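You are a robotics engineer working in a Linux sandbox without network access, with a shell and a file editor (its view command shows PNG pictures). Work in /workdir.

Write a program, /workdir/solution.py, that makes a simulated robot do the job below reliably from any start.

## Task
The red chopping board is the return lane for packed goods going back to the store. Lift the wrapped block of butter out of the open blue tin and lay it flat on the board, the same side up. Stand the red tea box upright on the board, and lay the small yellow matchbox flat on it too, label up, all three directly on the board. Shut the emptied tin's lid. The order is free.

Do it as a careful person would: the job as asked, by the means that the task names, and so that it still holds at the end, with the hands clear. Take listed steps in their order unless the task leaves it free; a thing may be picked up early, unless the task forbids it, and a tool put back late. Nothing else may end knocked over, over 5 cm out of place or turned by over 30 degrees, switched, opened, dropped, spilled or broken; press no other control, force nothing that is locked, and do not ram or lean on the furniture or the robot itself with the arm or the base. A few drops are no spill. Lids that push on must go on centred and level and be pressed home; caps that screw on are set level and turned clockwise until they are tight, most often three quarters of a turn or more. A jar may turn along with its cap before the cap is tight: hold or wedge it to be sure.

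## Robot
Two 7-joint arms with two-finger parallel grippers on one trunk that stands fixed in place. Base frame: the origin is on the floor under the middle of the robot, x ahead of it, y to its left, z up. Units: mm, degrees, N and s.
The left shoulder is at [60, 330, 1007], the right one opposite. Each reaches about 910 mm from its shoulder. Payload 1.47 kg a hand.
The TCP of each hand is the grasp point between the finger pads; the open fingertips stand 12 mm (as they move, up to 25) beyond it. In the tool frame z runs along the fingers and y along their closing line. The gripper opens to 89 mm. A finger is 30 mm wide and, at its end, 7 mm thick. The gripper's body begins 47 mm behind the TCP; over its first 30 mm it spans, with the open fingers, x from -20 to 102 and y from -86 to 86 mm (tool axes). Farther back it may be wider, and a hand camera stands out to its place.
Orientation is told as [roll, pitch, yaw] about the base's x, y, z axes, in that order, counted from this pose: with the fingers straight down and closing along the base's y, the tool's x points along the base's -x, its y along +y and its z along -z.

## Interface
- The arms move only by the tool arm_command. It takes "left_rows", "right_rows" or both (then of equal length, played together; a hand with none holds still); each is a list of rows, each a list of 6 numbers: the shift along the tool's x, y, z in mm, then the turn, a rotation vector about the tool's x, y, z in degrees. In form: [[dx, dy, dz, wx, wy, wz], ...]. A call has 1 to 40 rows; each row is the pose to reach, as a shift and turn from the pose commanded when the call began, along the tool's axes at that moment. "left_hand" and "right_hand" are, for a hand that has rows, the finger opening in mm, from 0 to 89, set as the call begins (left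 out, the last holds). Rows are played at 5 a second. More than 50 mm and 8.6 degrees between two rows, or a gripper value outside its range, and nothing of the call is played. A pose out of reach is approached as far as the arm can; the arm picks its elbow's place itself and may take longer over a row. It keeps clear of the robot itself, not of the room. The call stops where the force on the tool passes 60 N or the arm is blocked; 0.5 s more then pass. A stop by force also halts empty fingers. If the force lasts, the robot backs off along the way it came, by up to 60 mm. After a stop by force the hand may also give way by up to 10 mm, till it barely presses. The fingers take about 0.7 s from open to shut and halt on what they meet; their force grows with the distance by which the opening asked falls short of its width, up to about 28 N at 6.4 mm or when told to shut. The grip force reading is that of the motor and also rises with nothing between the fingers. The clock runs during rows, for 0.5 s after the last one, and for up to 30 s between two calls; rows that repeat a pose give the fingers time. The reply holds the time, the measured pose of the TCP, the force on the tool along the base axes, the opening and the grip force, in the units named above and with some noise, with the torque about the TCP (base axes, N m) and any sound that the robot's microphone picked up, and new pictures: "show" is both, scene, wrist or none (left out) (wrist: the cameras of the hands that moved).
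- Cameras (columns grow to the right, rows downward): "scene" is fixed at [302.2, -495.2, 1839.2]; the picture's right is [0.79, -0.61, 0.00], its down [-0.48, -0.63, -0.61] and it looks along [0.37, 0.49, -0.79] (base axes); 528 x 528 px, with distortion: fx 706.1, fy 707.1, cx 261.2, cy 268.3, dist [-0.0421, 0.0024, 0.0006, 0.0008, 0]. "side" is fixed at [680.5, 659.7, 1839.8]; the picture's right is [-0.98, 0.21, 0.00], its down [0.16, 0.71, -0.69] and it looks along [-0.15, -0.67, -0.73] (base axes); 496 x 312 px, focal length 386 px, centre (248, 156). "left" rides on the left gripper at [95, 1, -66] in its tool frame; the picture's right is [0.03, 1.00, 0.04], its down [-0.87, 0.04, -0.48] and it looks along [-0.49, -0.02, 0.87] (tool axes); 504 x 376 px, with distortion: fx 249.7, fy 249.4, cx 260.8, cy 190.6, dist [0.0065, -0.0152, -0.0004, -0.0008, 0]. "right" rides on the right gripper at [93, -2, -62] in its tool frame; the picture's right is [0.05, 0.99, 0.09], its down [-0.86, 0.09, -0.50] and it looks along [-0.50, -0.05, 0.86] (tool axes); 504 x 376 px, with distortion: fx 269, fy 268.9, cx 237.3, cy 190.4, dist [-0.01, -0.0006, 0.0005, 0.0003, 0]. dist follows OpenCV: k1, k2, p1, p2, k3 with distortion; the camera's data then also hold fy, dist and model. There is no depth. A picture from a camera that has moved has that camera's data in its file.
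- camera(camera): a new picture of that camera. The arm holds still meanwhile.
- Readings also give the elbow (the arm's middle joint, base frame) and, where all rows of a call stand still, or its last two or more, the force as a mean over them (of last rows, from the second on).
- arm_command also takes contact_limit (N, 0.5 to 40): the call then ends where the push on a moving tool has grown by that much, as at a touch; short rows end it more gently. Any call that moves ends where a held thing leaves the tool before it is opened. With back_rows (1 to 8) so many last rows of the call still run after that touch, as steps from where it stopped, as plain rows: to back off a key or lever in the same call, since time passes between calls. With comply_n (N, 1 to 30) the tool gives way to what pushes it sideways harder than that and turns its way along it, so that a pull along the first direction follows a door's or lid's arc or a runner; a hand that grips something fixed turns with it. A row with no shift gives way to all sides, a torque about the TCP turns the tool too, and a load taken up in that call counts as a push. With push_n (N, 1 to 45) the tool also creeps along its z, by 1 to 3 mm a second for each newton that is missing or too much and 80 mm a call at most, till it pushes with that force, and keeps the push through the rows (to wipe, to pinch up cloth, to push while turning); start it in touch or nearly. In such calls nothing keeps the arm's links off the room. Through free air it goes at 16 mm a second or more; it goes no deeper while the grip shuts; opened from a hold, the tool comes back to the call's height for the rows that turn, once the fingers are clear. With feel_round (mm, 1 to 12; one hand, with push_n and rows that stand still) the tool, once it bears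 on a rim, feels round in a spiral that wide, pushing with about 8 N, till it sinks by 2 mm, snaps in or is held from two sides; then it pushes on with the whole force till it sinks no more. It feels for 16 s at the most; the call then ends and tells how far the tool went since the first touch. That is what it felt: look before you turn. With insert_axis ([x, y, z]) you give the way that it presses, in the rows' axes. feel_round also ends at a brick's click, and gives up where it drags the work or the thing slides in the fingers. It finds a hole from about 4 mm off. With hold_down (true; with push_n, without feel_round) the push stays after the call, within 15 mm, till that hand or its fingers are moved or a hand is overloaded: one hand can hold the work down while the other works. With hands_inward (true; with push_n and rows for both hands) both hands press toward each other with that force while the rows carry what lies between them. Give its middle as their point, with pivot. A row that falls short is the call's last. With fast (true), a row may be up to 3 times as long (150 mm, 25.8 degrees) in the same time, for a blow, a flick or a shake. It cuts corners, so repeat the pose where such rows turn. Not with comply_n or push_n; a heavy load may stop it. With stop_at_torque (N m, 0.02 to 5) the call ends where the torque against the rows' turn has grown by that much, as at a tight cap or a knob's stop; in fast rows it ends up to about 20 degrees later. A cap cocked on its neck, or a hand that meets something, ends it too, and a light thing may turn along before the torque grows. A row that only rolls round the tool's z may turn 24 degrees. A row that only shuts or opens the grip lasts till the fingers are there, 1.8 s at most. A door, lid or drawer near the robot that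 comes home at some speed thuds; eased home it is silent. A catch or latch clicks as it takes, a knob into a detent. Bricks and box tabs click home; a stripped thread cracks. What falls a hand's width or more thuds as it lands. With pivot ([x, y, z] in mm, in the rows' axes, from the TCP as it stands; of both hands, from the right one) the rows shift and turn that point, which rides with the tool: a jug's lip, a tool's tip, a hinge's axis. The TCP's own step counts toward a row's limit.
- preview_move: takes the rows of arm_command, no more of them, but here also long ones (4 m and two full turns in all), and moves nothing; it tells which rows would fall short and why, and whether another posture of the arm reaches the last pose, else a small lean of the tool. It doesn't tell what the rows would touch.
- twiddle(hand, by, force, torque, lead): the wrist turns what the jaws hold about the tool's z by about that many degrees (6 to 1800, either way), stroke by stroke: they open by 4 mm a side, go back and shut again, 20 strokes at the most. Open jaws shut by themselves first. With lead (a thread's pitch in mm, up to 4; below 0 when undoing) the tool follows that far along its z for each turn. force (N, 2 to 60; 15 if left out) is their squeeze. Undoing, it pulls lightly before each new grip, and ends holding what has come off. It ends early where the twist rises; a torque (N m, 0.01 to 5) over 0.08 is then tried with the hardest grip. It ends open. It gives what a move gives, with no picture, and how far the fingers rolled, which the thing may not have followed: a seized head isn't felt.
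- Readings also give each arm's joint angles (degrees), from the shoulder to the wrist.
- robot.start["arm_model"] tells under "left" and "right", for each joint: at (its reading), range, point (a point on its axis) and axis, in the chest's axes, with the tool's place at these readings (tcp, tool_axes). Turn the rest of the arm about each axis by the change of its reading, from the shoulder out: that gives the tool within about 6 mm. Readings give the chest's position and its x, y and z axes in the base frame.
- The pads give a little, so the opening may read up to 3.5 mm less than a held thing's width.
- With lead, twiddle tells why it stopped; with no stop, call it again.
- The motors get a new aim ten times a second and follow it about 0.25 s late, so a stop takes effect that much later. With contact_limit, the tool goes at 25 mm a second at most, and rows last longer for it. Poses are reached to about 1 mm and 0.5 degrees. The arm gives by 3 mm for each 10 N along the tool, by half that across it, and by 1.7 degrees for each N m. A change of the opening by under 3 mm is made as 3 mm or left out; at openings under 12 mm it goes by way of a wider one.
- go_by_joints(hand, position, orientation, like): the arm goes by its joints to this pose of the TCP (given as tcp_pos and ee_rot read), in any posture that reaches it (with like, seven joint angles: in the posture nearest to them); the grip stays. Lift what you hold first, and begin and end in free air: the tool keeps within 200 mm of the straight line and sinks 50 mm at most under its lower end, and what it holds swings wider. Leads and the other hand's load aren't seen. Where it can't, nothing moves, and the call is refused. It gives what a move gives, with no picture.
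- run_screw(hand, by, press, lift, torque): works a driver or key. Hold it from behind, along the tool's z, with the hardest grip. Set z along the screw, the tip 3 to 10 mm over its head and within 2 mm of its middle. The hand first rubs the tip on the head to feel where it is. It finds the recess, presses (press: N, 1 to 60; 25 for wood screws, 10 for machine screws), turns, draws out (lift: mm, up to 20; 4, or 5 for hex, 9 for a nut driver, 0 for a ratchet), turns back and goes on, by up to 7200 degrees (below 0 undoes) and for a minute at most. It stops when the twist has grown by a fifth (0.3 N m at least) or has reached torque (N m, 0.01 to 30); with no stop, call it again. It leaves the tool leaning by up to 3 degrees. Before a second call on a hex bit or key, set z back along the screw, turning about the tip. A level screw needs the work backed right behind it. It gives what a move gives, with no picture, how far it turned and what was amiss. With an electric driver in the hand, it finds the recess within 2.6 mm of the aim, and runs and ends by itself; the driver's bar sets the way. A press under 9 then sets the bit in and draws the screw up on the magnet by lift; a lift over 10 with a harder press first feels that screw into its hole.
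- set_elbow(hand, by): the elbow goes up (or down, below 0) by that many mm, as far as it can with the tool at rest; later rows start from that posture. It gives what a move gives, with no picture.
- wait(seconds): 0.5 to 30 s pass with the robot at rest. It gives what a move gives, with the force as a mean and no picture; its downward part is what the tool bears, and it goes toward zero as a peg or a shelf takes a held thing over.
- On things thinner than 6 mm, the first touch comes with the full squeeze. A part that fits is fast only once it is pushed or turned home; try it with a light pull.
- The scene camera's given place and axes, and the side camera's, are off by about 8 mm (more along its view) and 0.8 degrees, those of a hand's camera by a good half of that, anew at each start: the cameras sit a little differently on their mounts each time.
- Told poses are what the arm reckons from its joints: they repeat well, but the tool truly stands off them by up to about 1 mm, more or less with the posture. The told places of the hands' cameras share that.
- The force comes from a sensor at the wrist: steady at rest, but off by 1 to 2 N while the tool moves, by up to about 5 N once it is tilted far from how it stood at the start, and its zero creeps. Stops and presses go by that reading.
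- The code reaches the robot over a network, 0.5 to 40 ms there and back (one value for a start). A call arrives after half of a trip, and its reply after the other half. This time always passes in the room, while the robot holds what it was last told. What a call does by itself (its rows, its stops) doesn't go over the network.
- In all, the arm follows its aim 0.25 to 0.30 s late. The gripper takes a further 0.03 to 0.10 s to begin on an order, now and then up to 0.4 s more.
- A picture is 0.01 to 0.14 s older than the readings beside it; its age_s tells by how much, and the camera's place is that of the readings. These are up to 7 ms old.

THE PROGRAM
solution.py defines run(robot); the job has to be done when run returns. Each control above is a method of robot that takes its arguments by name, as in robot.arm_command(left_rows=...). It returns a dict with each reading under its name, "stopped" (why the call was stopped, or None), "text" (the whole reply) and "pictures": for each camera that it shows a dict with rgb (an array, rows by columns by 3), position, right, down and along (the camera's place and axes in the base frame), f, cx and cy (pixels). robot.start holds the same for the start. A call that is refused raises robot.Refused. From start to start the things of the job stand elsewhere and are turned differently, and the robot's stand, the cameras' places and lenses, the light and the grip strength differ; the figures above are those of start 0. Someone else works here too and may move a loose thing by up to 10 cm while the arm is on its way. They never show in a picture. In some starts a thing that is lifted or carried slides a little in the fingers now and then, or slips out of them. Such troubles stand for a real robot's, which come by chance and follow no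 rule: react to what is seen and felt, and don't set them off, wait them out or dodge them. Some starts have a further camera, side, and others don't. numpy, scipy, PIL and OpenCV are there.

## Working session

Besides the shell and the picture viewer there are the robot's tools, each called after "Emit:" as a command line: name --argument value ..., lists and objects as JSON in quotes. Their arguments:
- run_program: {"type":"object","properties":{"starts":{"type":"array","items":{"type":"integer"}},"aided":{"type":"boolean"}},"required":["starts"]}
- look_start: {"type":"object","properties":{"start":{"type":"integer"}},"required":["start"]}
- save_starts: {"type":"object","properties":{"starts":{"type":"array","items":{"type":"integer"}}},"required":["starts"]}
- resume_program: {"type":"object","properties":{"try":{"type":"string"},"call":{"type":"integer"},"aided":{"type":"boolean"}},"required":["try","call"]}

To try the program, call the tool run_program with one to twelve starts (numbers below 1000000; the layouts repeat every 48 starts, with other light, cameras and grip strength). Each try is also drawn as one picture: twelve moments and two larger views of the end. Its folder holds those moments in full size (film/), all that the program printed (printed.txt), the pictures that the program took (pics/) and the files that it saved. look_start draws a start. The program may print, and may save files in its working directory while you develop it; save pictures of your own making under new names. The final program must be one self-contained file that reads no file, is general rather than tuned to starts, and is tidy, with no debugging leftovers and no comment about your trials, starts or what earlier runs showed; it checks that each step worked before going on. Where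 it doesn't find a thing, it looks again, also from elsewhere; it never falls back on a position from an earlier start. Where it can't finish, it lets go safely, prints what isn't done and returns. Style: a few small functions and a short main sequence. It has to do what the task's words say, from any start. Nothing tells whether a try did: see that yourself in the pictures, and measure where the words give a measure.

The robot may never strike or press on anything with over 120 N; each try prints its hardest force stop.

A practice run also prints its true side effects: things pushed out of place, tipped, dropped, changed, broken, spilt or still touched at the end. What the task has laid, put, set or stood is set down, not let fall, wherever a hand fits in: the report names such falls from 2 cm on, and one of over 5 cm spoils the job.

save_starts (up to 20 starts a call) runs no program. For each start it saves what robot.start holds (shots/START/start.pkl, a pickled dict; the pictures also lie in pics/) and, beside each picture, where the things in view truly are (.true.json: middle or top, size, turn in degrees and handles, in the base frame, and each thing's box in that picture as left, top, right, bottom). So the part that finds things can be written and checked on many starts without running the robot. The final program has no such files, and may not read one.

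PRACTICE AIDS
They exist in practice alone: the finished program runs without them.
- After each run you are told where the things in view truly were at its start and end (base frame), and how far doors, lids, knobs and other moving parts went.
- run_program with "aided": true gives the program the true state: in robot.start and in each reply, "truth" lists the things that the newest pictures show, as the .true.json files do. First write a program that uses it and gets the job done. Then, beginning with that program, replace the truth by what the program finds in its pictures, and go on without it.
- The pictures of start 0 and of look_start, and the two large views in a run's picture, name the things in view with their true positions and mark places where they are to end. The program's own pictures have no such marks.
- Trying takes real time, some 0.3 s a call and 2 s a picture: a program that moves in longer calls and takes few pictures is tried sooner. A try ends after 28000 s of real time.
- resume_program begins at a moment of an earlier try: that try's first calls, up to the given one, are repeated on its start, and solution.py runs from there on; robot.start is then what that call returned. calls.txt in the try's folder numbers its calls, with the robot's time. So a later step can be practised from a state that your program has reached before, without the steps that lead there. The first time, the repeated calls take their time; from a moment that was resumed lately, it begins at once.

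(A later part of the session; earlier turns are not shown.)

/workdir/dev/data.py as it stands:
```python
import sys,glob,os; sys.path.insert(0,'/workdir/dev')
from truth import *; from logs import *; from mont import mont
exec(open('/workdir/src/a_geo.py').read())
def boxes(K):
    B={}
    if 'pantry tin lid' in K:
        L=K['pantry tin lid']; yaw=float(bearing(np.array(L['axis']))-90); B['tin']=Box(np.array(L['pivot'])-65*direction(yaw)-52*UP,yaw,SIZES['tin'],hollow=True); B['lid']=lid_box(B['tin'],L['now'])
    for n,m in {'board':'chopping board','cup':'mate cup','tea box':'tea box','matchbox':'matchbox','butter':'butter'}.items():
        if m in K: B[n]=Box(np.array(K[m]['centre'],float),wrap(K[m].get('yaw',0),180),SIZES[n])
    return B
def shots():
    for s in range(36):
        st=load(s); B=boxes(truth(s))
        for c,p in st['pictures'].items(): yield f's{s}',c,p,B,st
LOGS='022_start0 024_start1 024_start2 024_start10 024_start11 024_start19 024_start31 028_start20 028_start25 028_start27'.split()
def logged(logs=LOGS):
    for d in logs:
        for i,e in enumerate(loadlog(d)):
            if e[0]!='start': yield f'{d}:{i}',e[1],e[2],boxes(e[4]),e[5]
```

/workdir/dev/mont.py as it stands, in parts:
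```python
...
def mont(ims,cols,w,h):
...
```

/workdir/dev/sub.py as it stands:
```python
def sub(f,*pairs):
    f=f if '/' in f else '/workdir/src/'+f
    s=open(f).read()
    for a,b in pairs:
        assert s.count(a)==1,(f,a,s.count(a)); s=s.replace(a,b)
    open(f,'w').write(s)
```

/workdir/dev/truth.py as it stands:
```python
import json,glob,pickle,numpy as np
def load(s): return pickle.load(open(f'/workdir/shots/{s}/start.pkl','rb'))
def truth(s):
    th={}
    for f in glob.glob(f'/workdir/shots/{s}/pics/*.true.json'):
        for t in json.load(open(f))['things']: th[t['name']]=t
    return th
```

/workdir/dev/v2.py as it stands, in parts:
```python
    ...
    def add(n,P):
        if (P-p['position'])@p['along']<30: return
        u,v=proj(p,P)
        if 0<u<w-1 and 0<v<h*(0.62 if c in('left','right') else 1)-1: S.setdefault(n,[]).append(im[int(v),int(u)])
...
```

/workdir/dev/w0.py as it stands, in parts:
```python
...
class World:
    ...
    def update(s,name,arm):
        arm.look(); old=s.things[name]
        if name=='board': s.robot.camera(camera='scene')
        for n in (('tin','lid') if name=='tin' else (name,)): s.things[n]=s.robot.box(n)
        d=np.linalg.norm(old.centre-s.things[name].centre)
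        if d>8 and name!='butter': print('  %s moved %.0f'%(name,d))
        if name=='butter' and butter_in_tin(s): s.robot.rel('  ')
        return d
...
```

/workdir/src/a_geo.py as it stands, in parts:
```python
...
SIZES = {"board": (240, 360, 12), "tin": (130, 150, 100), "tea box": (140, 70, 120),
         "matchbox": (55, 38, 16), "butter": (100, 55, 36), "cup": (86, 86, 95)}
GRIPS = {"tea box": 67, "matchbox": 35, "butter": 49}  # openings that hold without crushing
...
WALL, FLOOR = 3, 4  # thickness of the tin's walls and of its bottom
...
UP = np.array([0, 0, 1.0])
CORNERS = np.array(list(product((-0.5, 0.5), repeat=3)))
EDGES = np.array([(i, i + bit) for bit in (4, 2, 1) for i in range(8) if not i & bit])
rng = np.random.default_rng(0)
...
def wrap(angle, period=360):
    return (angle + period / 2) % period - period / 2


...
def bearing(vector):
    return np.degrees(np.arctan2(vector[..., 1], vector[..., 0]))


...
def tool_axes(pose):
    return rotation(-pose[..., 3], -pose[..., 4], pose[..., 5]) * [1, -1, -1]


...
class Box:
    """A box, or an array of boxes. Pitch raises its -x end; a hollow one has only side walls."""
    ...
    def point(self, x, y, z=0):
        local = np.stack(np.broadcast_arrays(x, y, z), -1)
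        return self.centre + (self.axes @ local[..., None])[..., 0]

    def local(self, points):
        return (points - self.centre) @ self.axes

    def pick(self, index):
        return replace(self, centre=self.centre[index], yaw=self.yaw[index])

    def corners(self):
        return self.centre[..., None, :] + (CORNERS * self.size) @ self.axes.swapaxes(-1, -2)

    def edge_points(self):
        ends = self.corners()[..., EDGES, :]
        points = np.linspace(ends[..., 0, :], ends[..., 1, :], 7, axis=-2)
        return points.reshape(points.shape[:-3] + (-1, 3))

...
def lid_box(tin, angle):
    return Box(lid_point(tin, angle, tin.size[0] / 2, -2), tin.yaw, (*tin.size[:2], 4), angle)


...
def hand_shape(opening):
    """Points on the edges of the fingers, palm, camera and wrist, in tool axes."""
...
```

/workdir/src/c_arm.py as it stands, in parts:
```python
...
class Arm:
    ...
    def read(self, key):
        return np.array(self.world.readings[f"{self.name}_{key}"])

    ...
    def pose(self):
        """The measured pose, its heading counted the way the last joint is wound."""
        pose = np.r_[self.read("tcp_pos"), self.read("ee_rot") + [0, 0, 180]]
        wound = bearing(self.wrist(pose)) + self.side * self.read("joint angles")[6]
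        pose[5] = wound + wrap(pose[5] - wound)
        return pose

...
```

View /workdir/dev/m0.png

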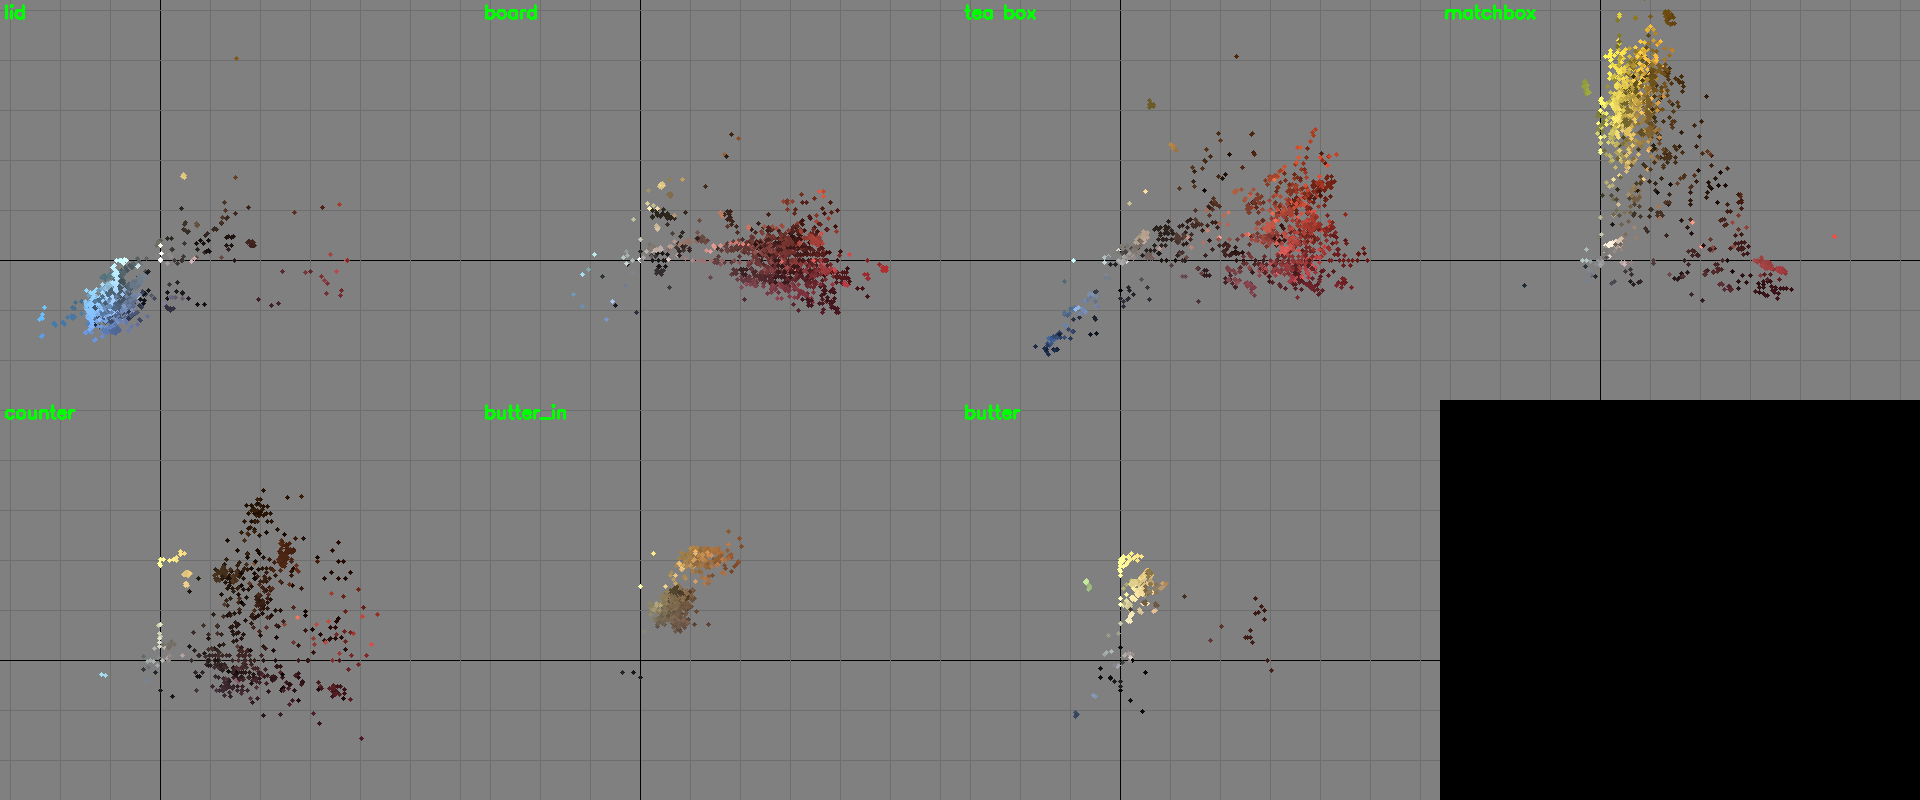

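```bash
cd /workdir && cat > src/b_see.py <<'E'


# ---------------------------------------------------------------- seeing
# A colour is (lightness, red against green, green against blue), all three as logarithms.

COLOURS = {"board": ((3.9, 0.45, -0.3), (6, 1.3, 0.3)), "tea box": ((4.3, 0.45, -0.25), (6, 1.4, 0.6)),
           "tin": ((0, -0.8, -0.6), (6, -0.05, -0.05)), "matchbox": ((4.3, -0.15, 0.45), (6, 0.4, 1.6)),
           "butter": ((4.1, -0.2, 0.12), (6, 0.5, 0.65)), "finger": ((0, -0.2, -0.15), (4.9, 0.2, 0.2))}
BLURS = (5, 2.5, 1)


class View:
    def __init__(self, picture, arm=None):
        lens = np.array([[picture["f"], 0, picture["cx"]], [0, picture.get("fy", picture["f"]), picture["cy"]], UP])
        self.matrix = lens @ [picture["right"], picture["down"], picture["along"]]
        self.position, self.error = np.array(picture["position"], float), 12
        rgb = cv2.undistort(np.float32(picture["rgb"]) + 8, lens, np.array(picture.get("dist", [0.0] * 5)))
        hidden = np.uint8(rgb.min(-1) < 7)
        if arm:
            pose, self.error = arm.pose, 1
            self.position += tool_axes(pose) @ arm.camera_shift
            shape = hand_shape(arm.opening)
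            for side in (1, -1):
                finger = shape[(side * shape[:, 1] > 0) & (shape[:, 2] > -70) & (abs(shape[:, 0]) < 16)]
                pixels = self.project(pose[:3] + finger @ tool_axes(pose).T)
                cv2.fillConvexPoly(hidden, cv2.convexHull(np.c_[pixels.real, pixels.imag].astype(np.int32)), 1)
        self.layers = {}
        for blur in BLURS:
            red, green, blue = cv2.split(np.log(cv2.GaussianBlur(rgb, (0, 0), blur).clip(8)))
            self.layers[blur] = cv2.merge([np.maximum(red, blue), red - green, green - blue])
            self.layers[blur][cv2.dilate(hidden, np.ones((7, 7))) > 0] = np.nan

    def project(self, points):
        """Pixels as complex numbers."""
        u, v, depth = np.moveaxis((points - self.position) @ self.matrix.T, -1, 0)
        return (u + 1j * v) / np.maximum(depth, 1)

    def colour(self, pixels, blur):
        rows = pixels.reshape(len(pixels), -1).astype(np.complex64)
        found = cv2.remap(self.layers[blur], rows.real, rows.imag, cv2.INTER_LINEAR, borderValue=[np.nan] * 3)
        return found.reshape(pixels.shape + (3,))

    def support(self, boxes, name, blur):
        """From 0 to 1, how well the outlines of the boxes follow edges that have the thing's colour inside."""
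        eye = ((self.position - boxes.centre)[:, None] @ boxes.axes) * CORNERS[EDGES].sum(1)
        outline = (eye > np.divide(boxes.size, 2)).sum(-1) == 1
        pixels = self.project(boxes.edge_points()).reshape(len(eye), len(EDGES), -1)
        pieces = np.diff(pixels) + 1e-6
        middles, normals = pixels[..., 1:] - pieces / 2, 1j * pieces / abs(pieces)
        normals *= (blur + 1) * np.sign(((middles - self.project(boxes.centre)[:, None, None]) / normals).real)
        inside, outside = self.colour(middles - normals, blur), self.colour(middles + normals, blur)
        contrast = np.linalg.norm((inside - outside) * [1, 1.5, 1.5], axis=-1)
        value = np.nan_to_num(likeness(inside, name) * contrast / (contrast + 0.25), nan=0.15)
        return np.average(value, (1, 2), np.minimum(abs(pieces), 50) * (outline[..., None] + 1e-6))


def likeness(colours, name):
    low, high = COLOURS[name]
    excess = np.maximum(low - colours, colours - high) / [0.5, 0.2, 0.2]
    return np.clip(1 - excess.max(-1), 0, 1)


def climb(score, seeds, step):
    """Improves the seeds by ever smaller random steps in ever sharper pictures. Returns the best and its score."""
    for blur, keep in zip(BLURS, (10, 3, 1)):
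        for shrink in (1, 0.7, 0.5, 0.3):
            trials = seeds[:, None] + rng.normal(size=(len(seeds), 400 // len(seeds), len(step))) * step * blur * shrink
            trials[:, 0] = seeds
            scores = score(trials.reshape(-1, len(step)), blur).reshape(len(seeds), -1)
            seeds = trials[np.arange(len(seeds)), scores.argmax(1)]
        seeds = seeds[np.argsort(-scores.max(1))[:keep]]
    return seeds[0], scores.max()
E
cat > dev/v3.py <<'E'
from data import *; import time,itertools
exec(open('/workdir/src/b_see.py').read())
class FA:
    def __init__(s,rd,c): s.pose=np.r_[rd[c+'_tcp_pos'],np.array(rd[c+'_ee_rot'])+[0,0,180]]; s.opening=int(min(89,round(rd[c+'_grip_width']))); s.camera_shift=np.zeros(3)
def fit(view,name,B):
    counter=B['board'].centre[2]-6; size=SIZES[name]
    def place(t):
        c=np.c_[t[:,:2],np.full(len(t),counter+size[2]/2)]
        return Box(c,t[:,2],size)
    score=lambda t,blur:view.support(place(t),name,blur)
    t=rng.uniform([150,-800,0],[950,800,180],(30000,3))
    t=t[likeness(view.colour(view.project(place(t).centre+UP*size[2]/2*(name!='tin')),5),name)>0.5]
    if not len(t): return None,0
    t=t[rng.integers(len(t),size=3000)]+rng.normal(size=(3000,3))*[8,8,90]
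    t=t[np.argsort(-score(t,5))[:300]]
    t=t[np.sort(np.unique(np.round(t/[40,40,40]),axis=0,return_index=True)[1])[:25]]
    b,s=climb(score,t,np.array([1.5,1.5,200/max(size)]))
    return place(b[None]).pick(0),s
if __name__=='__main__':
  R={}
  for tag,c,p,B,rd in shots():
    if not B: continue
    v=View(p,FA(rd,c) if c in('left','right') else None); out=[]; t0=time.time()
    for n in('board','tin','tea box','matchbox'):
        if n not in B: out.append(' '*17); continue
        b,s=fit(v,n,B)
        out.append('%s %.2f %4.0f %4.0f'%(n[:2],s,np.linalg.norm((b.centre-B[n].centre)[:2]),wrap(b.yaw-B[n].yaw,180)) if b else '-'*17)
        if b: R.setdefault(n,[]).append((tag,c,s,np.linalg.norm((b.centre-B[n].centre)[:2]),wrap(b.yaw-B[n].yaw,180)))
    if tag in('s0','s1'): print(tag,c[:2],*out,'%.1fs'%(time.time()-t0),sep=' | ')
  for n,r in R.items():
    ok=np.array([x[3]<45 and abs(x[4])<10 for x in r]); s=np.array([x[2] for x in r])
    print(n,ok.sum(),len(ok),'good',np.round(100*np.percentile(s[ok],[0,5,25,50,100])),'bad',np.round(100*np.percentile(s[~ok],[25,50,75,90,100])))
    print('   ',' '.join('%s/%s:%.2f,%.0f,%.0f'%(x[0],x[1][:2],*x[2:]) for x in sorted([x for x,o in zip(r,ok) if not o],key=lambda x:-x[2])[:12]))
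E
cd dev && time python v3.py
```

```text
s0 | sc | bo 0.51   13   -1 | ti 0.68   11   -1 | te 0.45   14    1 | ma 0.76   18   -0 | 0.5s
s0 | ri | bo 0.45  423   10 | ti 0.57   13    0 | te 0.53    4    3 | ma 0.45   18   -4 | 0.5s
s0 | le | bo 0.62   24    0 | ti 0.25  840  -89 | te 0.53  249  -22 | ma 0.82   20   -1 | 0.5s
s0 | si | bo 0.47  327  -84 | ti 0.76   18    1 | te 0.65   17   -2 | ma 0.86   14    4 | 0.5s
s1 | sc | bo 0.77   19    0 | ti 0.51  190  -78 | te 0.62    9   -0 | ma 0.67   34   -6 | 0.5s
s1 | ri | bo 0.28  878  -80 | ti 0.22 1149   -9 | te 0.44  447   33 | ma 0.60 1363  -81 | 0.5s
s1 | le | bo 0.60   11    0 | ti 0.63    8    0 | te 0.83   10   -2 | ma 0.63 1519    3 | 0.5s
s1 | si | bo 0.64   19   -1 | ti 0.74   22   12 | te 0.56  648   78 | ma 0.84   16    1 | 0.5s
board 106 140 good [37. 45. 59. 65. 83.] bad [37. 43. 47. 51. 61.]
    s8/si:0.61,48,-3 s30/sc:0.58,93,3 s11/le:0.52,312,5 s5/si:0.51,107,-1 s32/ri:0.51,276,4 s3/ri:0.49,234,-4 s4/ri:0.48,301,-1 s3/sc:0.48,85,-88 s33/ri:0.47,233,14 s0/si:0.47,327,-84 s0/ri:0.45,423,10 s14/le:0.45,232,10
tin 91 140 good [38. 46. 68. 75. 81.] bad [26. 38. 48. 56. 74.]
    s1/si:0.74,22,12 s26/si:0.60,128,27 s13/si:0.59,55,8 s13/ri:0.58,16,-86 s22/sc:0.57,56,-88 s10/si:0.56,156,30 s21/si:0.55,8,-83 s17/ri:0.52,61,2 s11/le:0.52,11,86 s6/sc:0.51,162,16 s1/sc:0.51,190,-78 s9/le:0.48,10,85
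tea box 106 140 good [37. 45. 54. 58. 84.] bad [44. 48. 53. 55. 61.]
    s35/ri:0.61,260,-5 s21/le:0.58,282,-28 s12/le:0.56,191,-27 s1/si:0.56,648,78 s30/ri:0.55,142,-11 s26/le:0.54,304,-88 s0/le:0.53,249,-22 s14/ri:0.53,33,81 s23/le:0.53,223,2 s31/si:0.53,15,-12 s19/ri:0.52,2,14 s25/ri:0.52,62,-88
matchbox 109 138 good [40. 54. 75. 79. 87.] bad [32. 44. 55. 61. 82.]
    s14/si:0.82,12,90 s1/le:0.63,1519,3 s2/sc:0.61,1461,-10 s1/ri:0.60,1363,-81 s29/si:0.60,20,-50 s35/ri:0.59,234,40 s34/ri:0.57,236,50 s25/ri:0.55,358,86 s13/ri:0.55,9,90 s23/ri:0.54,695,-44 s6/ri:0.51,1097,-67 s20/ri:0.49,24,-88
real	1m15.881s
user	1m11.850s
sys	0m5.165s
```

```bash
cd /workdir && cat >> dev/data.py <<'E'
def draw(view,p,items,crop=None):
    lens=np.array([[p["f"],0,p["cx"]],[0,p.get("fy",p["f"]),p["cy"]],UP])
    im=cv2.undistort(np.ascontiguousarray(p['rgb'][...,::-1]),lens,np.array(p.get('dist',[0.]*5)))
    k=2; im=cv2.resize(im,None,fx=k,fy=k,interpolation=cv2.INTER_CUBIC)
    for b,col in items:
        if b is None: continue
        P=b.edge_points().reshape(12,-1,3); px=(view.project(P)+0.5+0.5j)*k-0.5-0.5j; ok=(P-view.position)@np.array(p['along'])>10
        for e,o in zip(px,ok):
            if o.sum()>1: cv2.polylines(im,[np.int32(np.c_[e[o].real,e[o].imag]*16)],False,col,1,cv2.LINE_AA,4)
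    if crop is not None:
        c=view.project(crop[0])*k; r=int(crop[1]*k); im=cv2.getRectSubPix(im,(r*8//3,2*r),(float(np.clip(c.real,0,im.shape[1]-1)),float(np.clip(c.imag,0,im.shape[0]-1))))
    return im
E
cat > dev/v4.py <<'E'
from v3 import *
want=[('s8','side','board'),('s30','scene','board'),('s5','side','board'),('s3','scene','board'),('s0','left','tea box'),('s21','left','tea box'),('s12','left','tea box'),('s30','right','tea box'),('s14','side','matchbox'),('s2','scene','matchbox'),('s26','side','tin'),('s22','scene','tin')]
ims=[]
for tag,c,p,B,rd in shots():
    for n in [w[2] for w in want if w[:2]==(tag,c)]:
        v=View(p,FA(rd,c) if c in('left','right') else None); b,s=fit(v,n,B)
        ims.append((f'{tag} {c} {n} {s:.2f}',draw(v,p,[(b,(0,255,255)),(B[n],(0,255,0))])))
cv2.imwrite('m0.png',mont(ims,4,480,400))
E
cd dev; python v4.py
```

```text
(no output)
```

View /workdir/dev/m0.png

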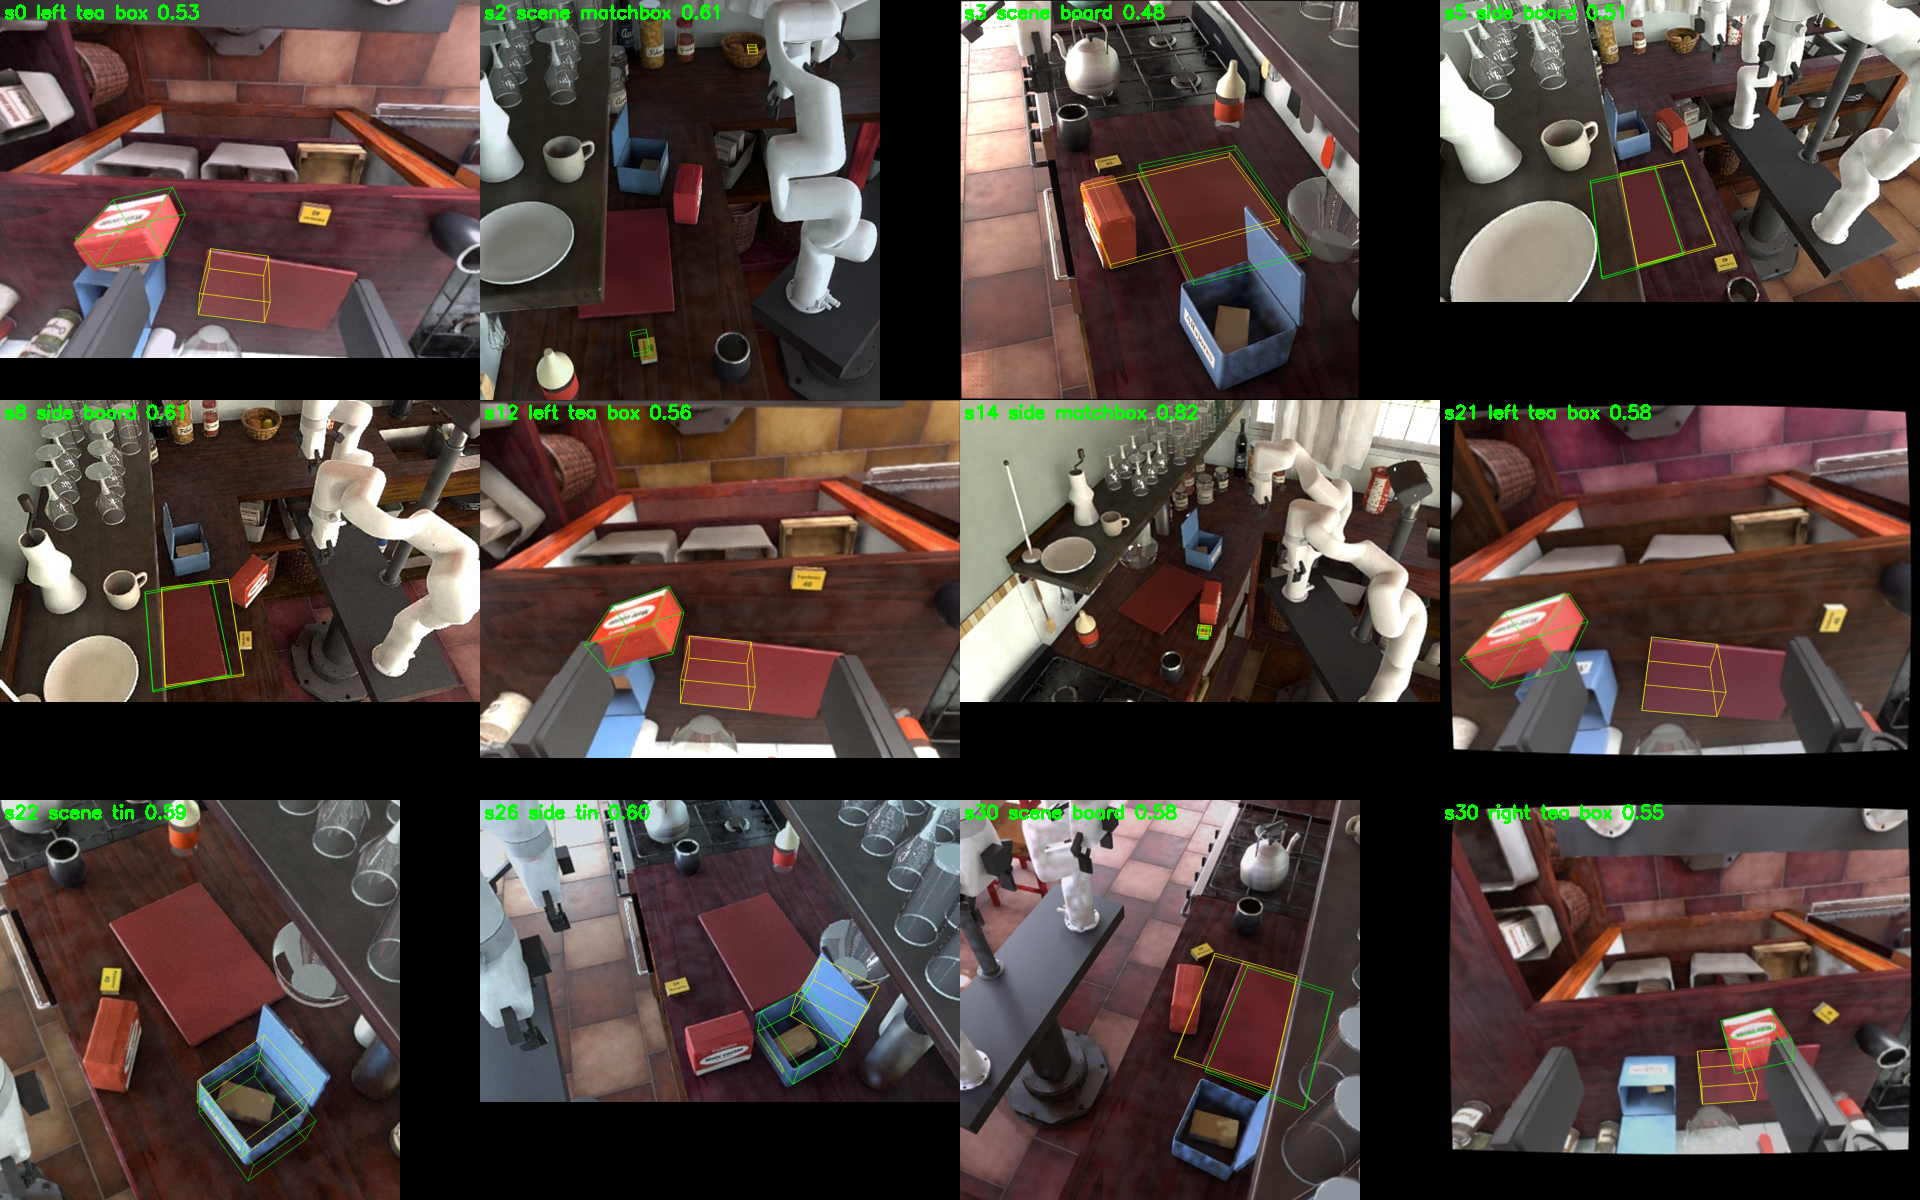

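```bash
cd /workdir && cat > src/b_see.py <<'E'


# ---------------------------------------------------------------- seeing
# A colour is (lightness, red against green, green against blue), all three as logarithms.

COLOURS = {"board": ((3.9, 0.45, -0.3), (6, 1.3, 0.3)), "tea box": ((4.3, 0.45, -0.25), (6, 1.4, 0.6)),
           "tin": ((0, -0.8, -0.6), (6, -0.05, -0.05)), "matchbox": ((4.1, -0.15, 0.45), (6, 0.4, 1.6)),
           "butter": ((4.1, -0.2, 0.12), (6, 0.5, 0.65)), "finger": ((0, -0.2, -0.15), (4.9, 0.2, 0.2))}
BLURS = (10, 5, 2.5, 1)
P=dict(sat=0.25,neg=0.0,gate=0.75,lam=0.7,mix=0.5)


class View:
    def __init__(self, picture, arm=None):
        self.focus = picture["f"]
        lens = np.array([[self.focus, 0, picture["cx"]], [0, picture.get("fy", self.focus), picture["cy"]], UP])
        self.matrix = lens @ [picture["right"], picture["down"], picture["along"]]
        self.position, self.on_hand = np.array(picture["position"], float), arm is not None
        rgb = cv2.undistort(np.float32(picture["rgb"]) + 8, lens, np.array(picture.get("dist", [0.0] * 5)))
        hidden = np.uint8(rgb.min(-1) < 7)
        if arm:
            pose, shape = arm.pose, hand_shape(arm.opening)
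            self.position += tool_axes(pose) @ arm.camera_shift
            for side in (1, -1):
                finger = shape[(side * shape[:, 1] > 0) & (shape[:, 2] > -70) & (abs(shape[:, 0]) < 16)]
                pixels = self.project(pose[:3] + finger @ tool_axes(pose).T)
                cv2.fillConvexPoly(hidden, cv2.convexHull(np.c_[pixels.real, pixels.imag].astype(np.int32)), 1)
        self.layers = {}
        for blur in BLURS:
            red, green, blue = cv2.split(np.log(cv2.GaussianBlur(rgb, (0, 0), blur).clip(8)))
            self.layers[blur] = cv2.merge([np.maximum(red, blue), red - green, green - blue])
            self.layers[blur][cv2.dilate(hidden, np.ones((7, 7))) > 0] = np.nan

    def project(self, points):
        """Pixels as complex numbers."""
        u, v, depth = np.moveaxis((points - self.position) @ self.matrix.T, -1, 0)
        return (u + 1j * v) / np.maximum(depth, 1)

    def colour(self, pixels, blur):
        rows = pixels.reshape(len(pixels), -1).astype(np.complex64)
        found = cv2.remap(self.layers[blur], rows.real, rows.imag, cv2.INTER_LINEAR, borderValue=[np.nan] * 3)
        return found.reshape(pixels.shape + (3,))

    def spots(self, name, height):
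        """Points at that height within the robot's reach that show the thing's colour."""
        v, u = np.nonzero(likeness(self.layers[2.5], name) > 0.7)
        rays = np.c_[u, v, np.ones(len(u))] @ np.linalg.inv(self.matrix).T
        points = self.position + rays * (height - self.position[2]) / np.minimum(rays[:, 2:], -1e-6)
        return points[(points[:, 0] > 100) & (abs(np.hypot(points[:, 0], points[:, 1]) - 720) < 300)]

    def support(self, boxes, name, blur, hidden=None):
        """From 0 to 1, how well the outlines of the boxes follow edges that have the thing's colour inside."""
        eye = ((self.position - boxes.centre)[:, None] @ boxes.axes) * CORNERS[EDGES].sum(1)
        outline = (eye > np.divide(boxes.size, 2)).sum(-1) == 1
        pixels = self.project(boxes.edge_points()).reshape(len(eye), len(EDGES), -1)[outline]
        owner, pieces = np.nonzero(outline)[0], np.diff(pixels) + 1e-6
        middles, normals = pixels[:, 1:] - pieces / 2, 1j * pieces / abs(pieces)
        normals *= (blur + 1) * np.sign(((middles - self.project(boxes.centre)[owner, None]) / normals).real)
        inside, outside = self.colour(middles - normals, blur), self.colour(middles + normals, blur)
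        d = (inside - outside) * [1, 1.5, 1.5]
        if name not in('tin','finger'): d[...,0]=np.maximum(d[...,0],-P['neg']*d[...,0])
        contrast = np.linalg.norm(d, axis=-1)
        weight = np.minimum(abs(pieces), 50) * np.where(np.isnan(contrast), hidden or P['lam'], 1)
        def mean(v): return np.bincount(owner, np.nansum(weight*v,1), len(eye)) / (np.bincount(owner, weight.sum(1), len(eye))+1e-6)
        like=likeness(inside, name); edge=contrast**2/(contrast**2+P['sat']**2)
        return P['mix']*mean(like*edge)+(1-P['mix'])*mean(edge)*np.minimum(1,mean(np.nan_to_num(like,nan=P['gate']))/P['gate'])**2


def likeness(colours, name):
    low, high = np.float32(COLOURS[name])
    light, red, green = np.moveaxis(np.maximum(low - colours, colours - high), -1, 0)
    return np.clip(1 - np.maximum(light / 0.5, np.maximum(red, green) / 0.2), 0, 1)


def climb(score, seeds, step, blurs):
    """Improves the seeds by ever smaller random steps in ever sharper pictures. Returns the best and its score."""
    for blur in blurs:
        for shrink in (1, 0.7, 0.5, 0.3):
            trials = seeds[:, None] + rng.normal(size=(len(seeds), 500 // len(seeds), len(step))) * step * blur * shrink
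            trials[:, 0] = seeds
            scores = score(trials.reshape(-1, len(step)), blur).reshape(len(seeds), -1)
            seeds = trials[np.arange(len(seeds)), scores.argmax(1)]
        seeds = seeds[np.argsort(-scores.max(1))[:int(2 * blur)]]
    return seeds[0], scores.max()


def resting(world, name, places):
    """Boxes at the places (x, y, yaw), on the counter or on what lies there."""
    centre = np.insert(places[..., :2], 2, world.counter + SIZES[name][2] / 2, -1)
    if name in GRIPS:
        for under, height in ((world.things["board"], SIZES["board"][2]), (world.things["tin"], FLOOR)):
            centre[..., 2] += height * (2 * abs(under.local(centre)) < under.size)[..., :2].all(-1)
    return Box(centre, places[..., 2], SIZES[name], hollow=name == "tin")


def fit(world, view, name):
    """The place (x, y, yaw, angle of the lid) where the thing fits best into a view, and its score."""
    known, size = world.things.get(name), SIZES[name]

    def score(places, blur):
        boxes = resting(world, name, places)
        if name == "matchbox":
            boxes = Box(boxes.point(0, 0, size[2] / 2), boxes.yaw, (*size[:2], 1))
        value = view.support(boxes, name, blur)
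        if name == "tin":
            angle = places[:, 3].clip(0, 110)
            value = 0.7 * value + np.where(angle < 45, 0.15, 0.3) * view.support(lid_box(boxes, angle), name, blur, 0.1)
        if known:
            value += 0.2 / (1 + ((boxes.corners() - known.corners())[..., :2] ** 2).mean((1, 2)) / 20 ** 2)
        return value

    spots = view.spots(name, world.counter + size[2])
    if len(spots) == 0:
        return np.zeros(4), 0
    pixel = np.median(np.linalg.norm(spots - view.position, axis=1)) / view.focus
    blurs = [blur for blur in BLURS if blur <= max(size[1] / pixel / 10, 2.5)]
    seeds = np.c_[rng.choice(spots, 6000)[:, :2], rng.uniform((-180, -30), (180, 105), (6000, 2))]
    if known:
        seeds[:300, :3] = rng.normal([*known.centre[:2], known.yaw], [6, 6, 3], (300, 3))
    seeds = seeds[np.argsort(-score(seeds, blurs[0]))[:500]]
    distinct = np.unique(np.round(seeds / [size[1] / 3, size[1] / 3, 30, 90]), axis=0, return_index=True)[1]
    return climb(score, seeds[np.sort(distinct)[:30]], pixel * np.array([0.8, 0.8, 100 / max(size), 1]), blurs)
E
cat > dev/v3.py <<'E'
from data import *; import time,itertools,multiprocessing as mp
cv2.setNumThreads(1)
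exec(open('/workdir/src/b_see.py').read())
class FA:
    def __init__(s,rd,c): s.pose=np.r_[rd[c+'_tcp_pos'],np.array(rd[c+'_ee_rot'])+[0,0,180]]; s.opening=int(min(89,round(rd[c+'_grip_width']))); s.camera_shift=np.zeros(3)
class FW:
    def __init__(s,B,without=None): s.things={k:v for k,v in B.items() if k!=without}; s.counter=B['board'].centre[2]-6
def mkview(c,p,rd): return View(p,FA(rd,c) if c in('left','right') else None)
def err(b,B,n): return np.linalg.norm(b[:2]-B[n].centre[:2]),wrap(b[2]-B[n].yaw,360 if n=='tin' else 180)
def one(a):
    (tag,c,p,B,rd),names,PP=a; P.update(PP); v=mkview(c,p,rd); out=[]
    for n in names:
        if n in B:
            b,s=fit(FW(B,n),v,n); vis=np.isfinite(v.colour(v.project(B[n].corners()),1)[:,0]).mean()
            out.append((n,tag,c,s,*err(b,B,n),vis))
    return out
def report(res,k=8):
  R={}
  for o in res:
    for x in o: R.setdefault(x[0],[]).append(x[1:])
  for n,r in R.items():
    ok=np.array([x[3]<45 and abs(x[4])<15 for x in r]); s=np.array([x[2] for x in r]); vis=np.array([x[5]>0.8 for x in r])
    print(' %-8s'%n,ok.sum(),len(ok),'vis',(ok&vis).sum(),vis.sum(),'good',np.round(100*np.percentile(s[ok],[0,5,25,50,100])),'bad',np.round(100*np.percentile(np.r_[0,s[~ok]],[25,50,75,90,100])))
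    if k: print('     ',' '.join('%s/%s:%.2f,%.0f,%.0f'%(x[0],x[1][:2],*x[2:5]) for x in sorted([x for x,o in zip(r,ok) if not o],key=lambda x:-x[2])[:k]))
if __name__=='__main__':
  D=[d for d in shots() if d[3]]; P0=dict(P)
  with mp.Pool(2) as pool:
    for a in sys.argv[1:]:
      print(a); report(pool.map(one,[(d,('board','tin','tea box','matchbox'),{**P0,**eval('dict(%s)'%a)}) for d in D]),8 if len(sys.argv)<3 else 0)
E
cd dev && export OMP_NUM_THREADS=1 OPENBLAS_NUM_THREADS=1 && time python v3.py mix=1 mix=0 mix=0.5 mix=0.5,sat=0.15 mix=0.5,sat=0.4
```

```text
mix=1multiprocessing.pool.RemoteTraceback: 
"""
Traceback (most recent call last):
  File "/workdir/dev/v3.py", line 14, in one
    b,s=fit(FW(B,n),v,n); vis=np.isfinite(v.colour(v.project(B[n].corners()),1)[:,0]).mean()
        ~~~^^^^^^^^^^^^^
  File "<string>", line 120, in fit
  File "<string>", line 104, in score
  File "<string>", line 59, in support
  File "<string>", line 41, in colour
cv2.error: OpenCV(4.12.0) /io/opencv/modules/imgproc/src/imgwarp.cpp:1713: error: (-215:Assertion failed) dst.cols < SHRT_MAX && dst.rows < SHRT_MAX && src.cols < SHRT_MAX && src.rows < SHRT_MAX in function 'remap'

"""

The above exception was the direct cause of the following exception:

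Traceback (most recent call last):
  File "/workdir/dev/v3.py", line 29, in <module>
    print(a); report(pool.map(one,[(d,('board','tin','tea box','matchbox'),{**P0,**eval('dict(%s)'%a)}) for d in D]),8 if len(sys.argv)<3 else 0)
                     ~~~~~~~~^^^^^^^^^^^^^^^^^^^^^^^^^^^^^^^^^^^^^^^^^^^^^^^^^^^^^^^^^^^^^^^^^^^^^^^^^^^^^^^^^^^^^^^
cv2.error: OpenCV(4.12.0) /io/opencv/modules/imgproc/src/imgwarp.cpp:1713: error: (-215:Assertion failed) dst.cols < SHRT_MAX && dst.rows < SHRT_MAX && src.cols < SHRT_MAX && src.rows < SHRT_MAX in function 'remap'


real	0m0.988s
user	0m1.017s
sys	0m0.423s
```

```bash
cd /workdir/dev && sed -i 's/6000/5000/g' ../src/b_see.py && sed -i '1i import os; os.environ["OMP_NUM_THREADS"]=os.environ["OPENBLAS_NUM_THREADS"]="1"' data.py && time python v3.py mix=1 mix=0 mix=0.5 mix=0.5,sat=0.15 mix=0.5,sat=0.4
```

```text
mix=1
 board    109 140 vis 81 90 good [34. 52. 69. 77. 96.] bad [36. 44. 49. 55. 68.]
 tin      86 140 vis 83 102 good [49. 62. 77. 82. 90.] bad [25. 46. 57. 72. 79.]
 tea box  118 140 vis 110 123 good [38. 49. 61. 67. 96.] bad [45. 49. 54. 59. 66.]
 matchbox 113 140 vis 109 118 good [40. 84. 94. 95. 97.] bad [29. 49. 66. 86. 95.]
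mix=0
 board    104 140 vis 81 90 good [36. 54. 74. 81. 96.] bad [41. 47. 54. 57. 71.]
 tin      84 140 vis 82 102 good [49. 66. 79. 84. 92.] bad [25. 52. 66. 73. 86.]
 tea box  126 140 vis 117 123 good [39. 58. 74. 84. 97.] bad [44. 51. 56. 58. 60.]
 matchbox 113 140 vis 110 118 good [41. 92. 94. 95. 97.] bad [36. 59. 73. 88. 95.]
mix=0.5
 board    109 140 vis 81 90 good [30. 51. 71. 78. 96.] bad [38. 46. 53. 55. 69.]
 tin      86 140 vis 83 102 good [50. 62. 77. 82. 90.] bad [23. 47. 58. 72. 80.]
 tea box  123 140 vis 115 123 good [37. 51. 66. 74. 96.] bad [46. 50. 53. 56. 60.]
 matchbox 113 140 vis 109 118 good [40. 87. 94. 95. 97.] bad [32. 55. 71. 88. 95.]
mix=0.5,sat=0.15
 board    107 140 vis 81 90 good [40. 58. 78. 86. 98.] bad [46. 55. 61. 66. 78.]
 tin      88 140 vis 85 102 good [55. 73. 87. 91. 96.] bad [27. 49. 64. 82. 87.]
 tea box  119 140 vis 113 123 good [46. 64. 74. 81. 99.] bad [53. 60. 63. 65. 73.]
 matchbox 112 140 vis 109 118 good [65. 94. 98. 98. 99.] bad [50. 64. 78. 94. 98.]
mix=0.5,sat=0.4
 board    110 140 vis 82 90 good [30. 41. 56. 67. 91.] bad [31. 36. 42. 46. 58.]
 tin      85 140 vis 82 102 good [42. 53. 66. 72. 82.] bad [18. 41. 54. 64. 73.]
 tea box  122 140 vis 113 123 good [32. 44. 57. 64. 91.] bad [38. 42. 45. 49. 55.]
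 matchbox 115 140 vis 109 118 good [37. 75. 86. 88. 93.] bad [20. 40. 61. 77. 88.]
real	3m59.555s
user	7m6.652s
sys	0m32.623s
```

```bash
cd /workdir/dev && python v3.py mix=0.3,sat=0.3
```

```text
mix=0.3,sat=0.3
 board    110 140 vis 82 90 good [36. 48. 67. 76. 95.] bad [36. 42. 48. 51. 66.]
      s8/si:0.66,47,-3 s30/sc:0.58,92,2 s5/si:0.53,105,1 s3/ri:0.51,234,-4 s4/ri:0.50,301,-1 s3/sc:0.50,85,-88 s11/le:0.49,221,6 s0/si:0.49,401,7
 tin      87 140 vis 83 102 good [47. 59. 73. 80. 87.] bad [23. 45. 62. 69. 78.]
      s13/si:0.78,49,-3 s9/ri:0.77,7,179 s11/ri:0.74,9,-179 s35/ri:0.71,18,179 s29/ri:0.69,8,180 s34/sc:0.69,12,-180 s25/ri:0.68,4,-178 s19/ri:0.68,3,-178
 tea box  122 140 vis 114 123 good [39. 48. 66. 75. 95.] bad [44. 46. 52. 55. 57.]
      s11/sc:0.57,123,-4 s10/ri:0.56,208,65 s30/ri:0.55,131,-12 s23/le:0.53,11,-25 s20/ri:0.53,16,22 s35/ri:0.52,21,26 s6/ri:0.48,543,-38 s1/ri:0.47,449,32
 matchbox 113 140 vis 109 118 good [39. 87. 91. 93. 96.] bad [28. 51. 71. 85. 93.]
      s32/sc:0.93,51,-0 s33/si:0.87,13,-40 s29/si:0.86,11,-20 s1/le:0.84,1494,6 s1/ri:0.81,1454,19 s10/ri:0.78,8,53 s28/sc:0.72,16,83 s35/sc:0.70,17,-45
```

```bash
cd /workdir/dev && python - <<'E'
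from sub import sub
sub('b_see.py',("rng.uniform((-180, -30), (180, 105), (5000, 2))]\n","rng.uniform((-90, -30), (90, 105), (5000, 2))]\n    seeds[:, 2] += bearing(seeds)\n"),("P=dict(sat=0.25,neg=0.0,gate=0.75,lam=0.7,mix=0.5)","P=dict(sat=0.3,neg=0.0,gate=0.75,lam=0.7,mix=0.0)"))
E
cat > v5.py <<'E'
from v3 import *
ims=[]
for d in LOGS[:7]:
    n=0
    for tag,c,p,B,rd in logged([d]):
        if c in('left','right') and n<2:
            n+=1; v=mkview(c,p,rd); items=[]; txt=''
            for name in('board','tin','tea box','matchbox'):
                w=FW(B,name); b,s=fit(w,v,name); box=resting(w,name,b); items.append((box,(0,255,255))); txt+=' %.2f'%s
                if name=='tin': items.append((lid_box(box,np.clip(b[3],0,110)),(0,255,0)))
            ims.append((d[9:]+c[0]+txt,draw(v,p,items)))
cv2.imwrite('m0.png',mont(ims,4,480,360))
E
python v5.py
```

```text
(no output)
```

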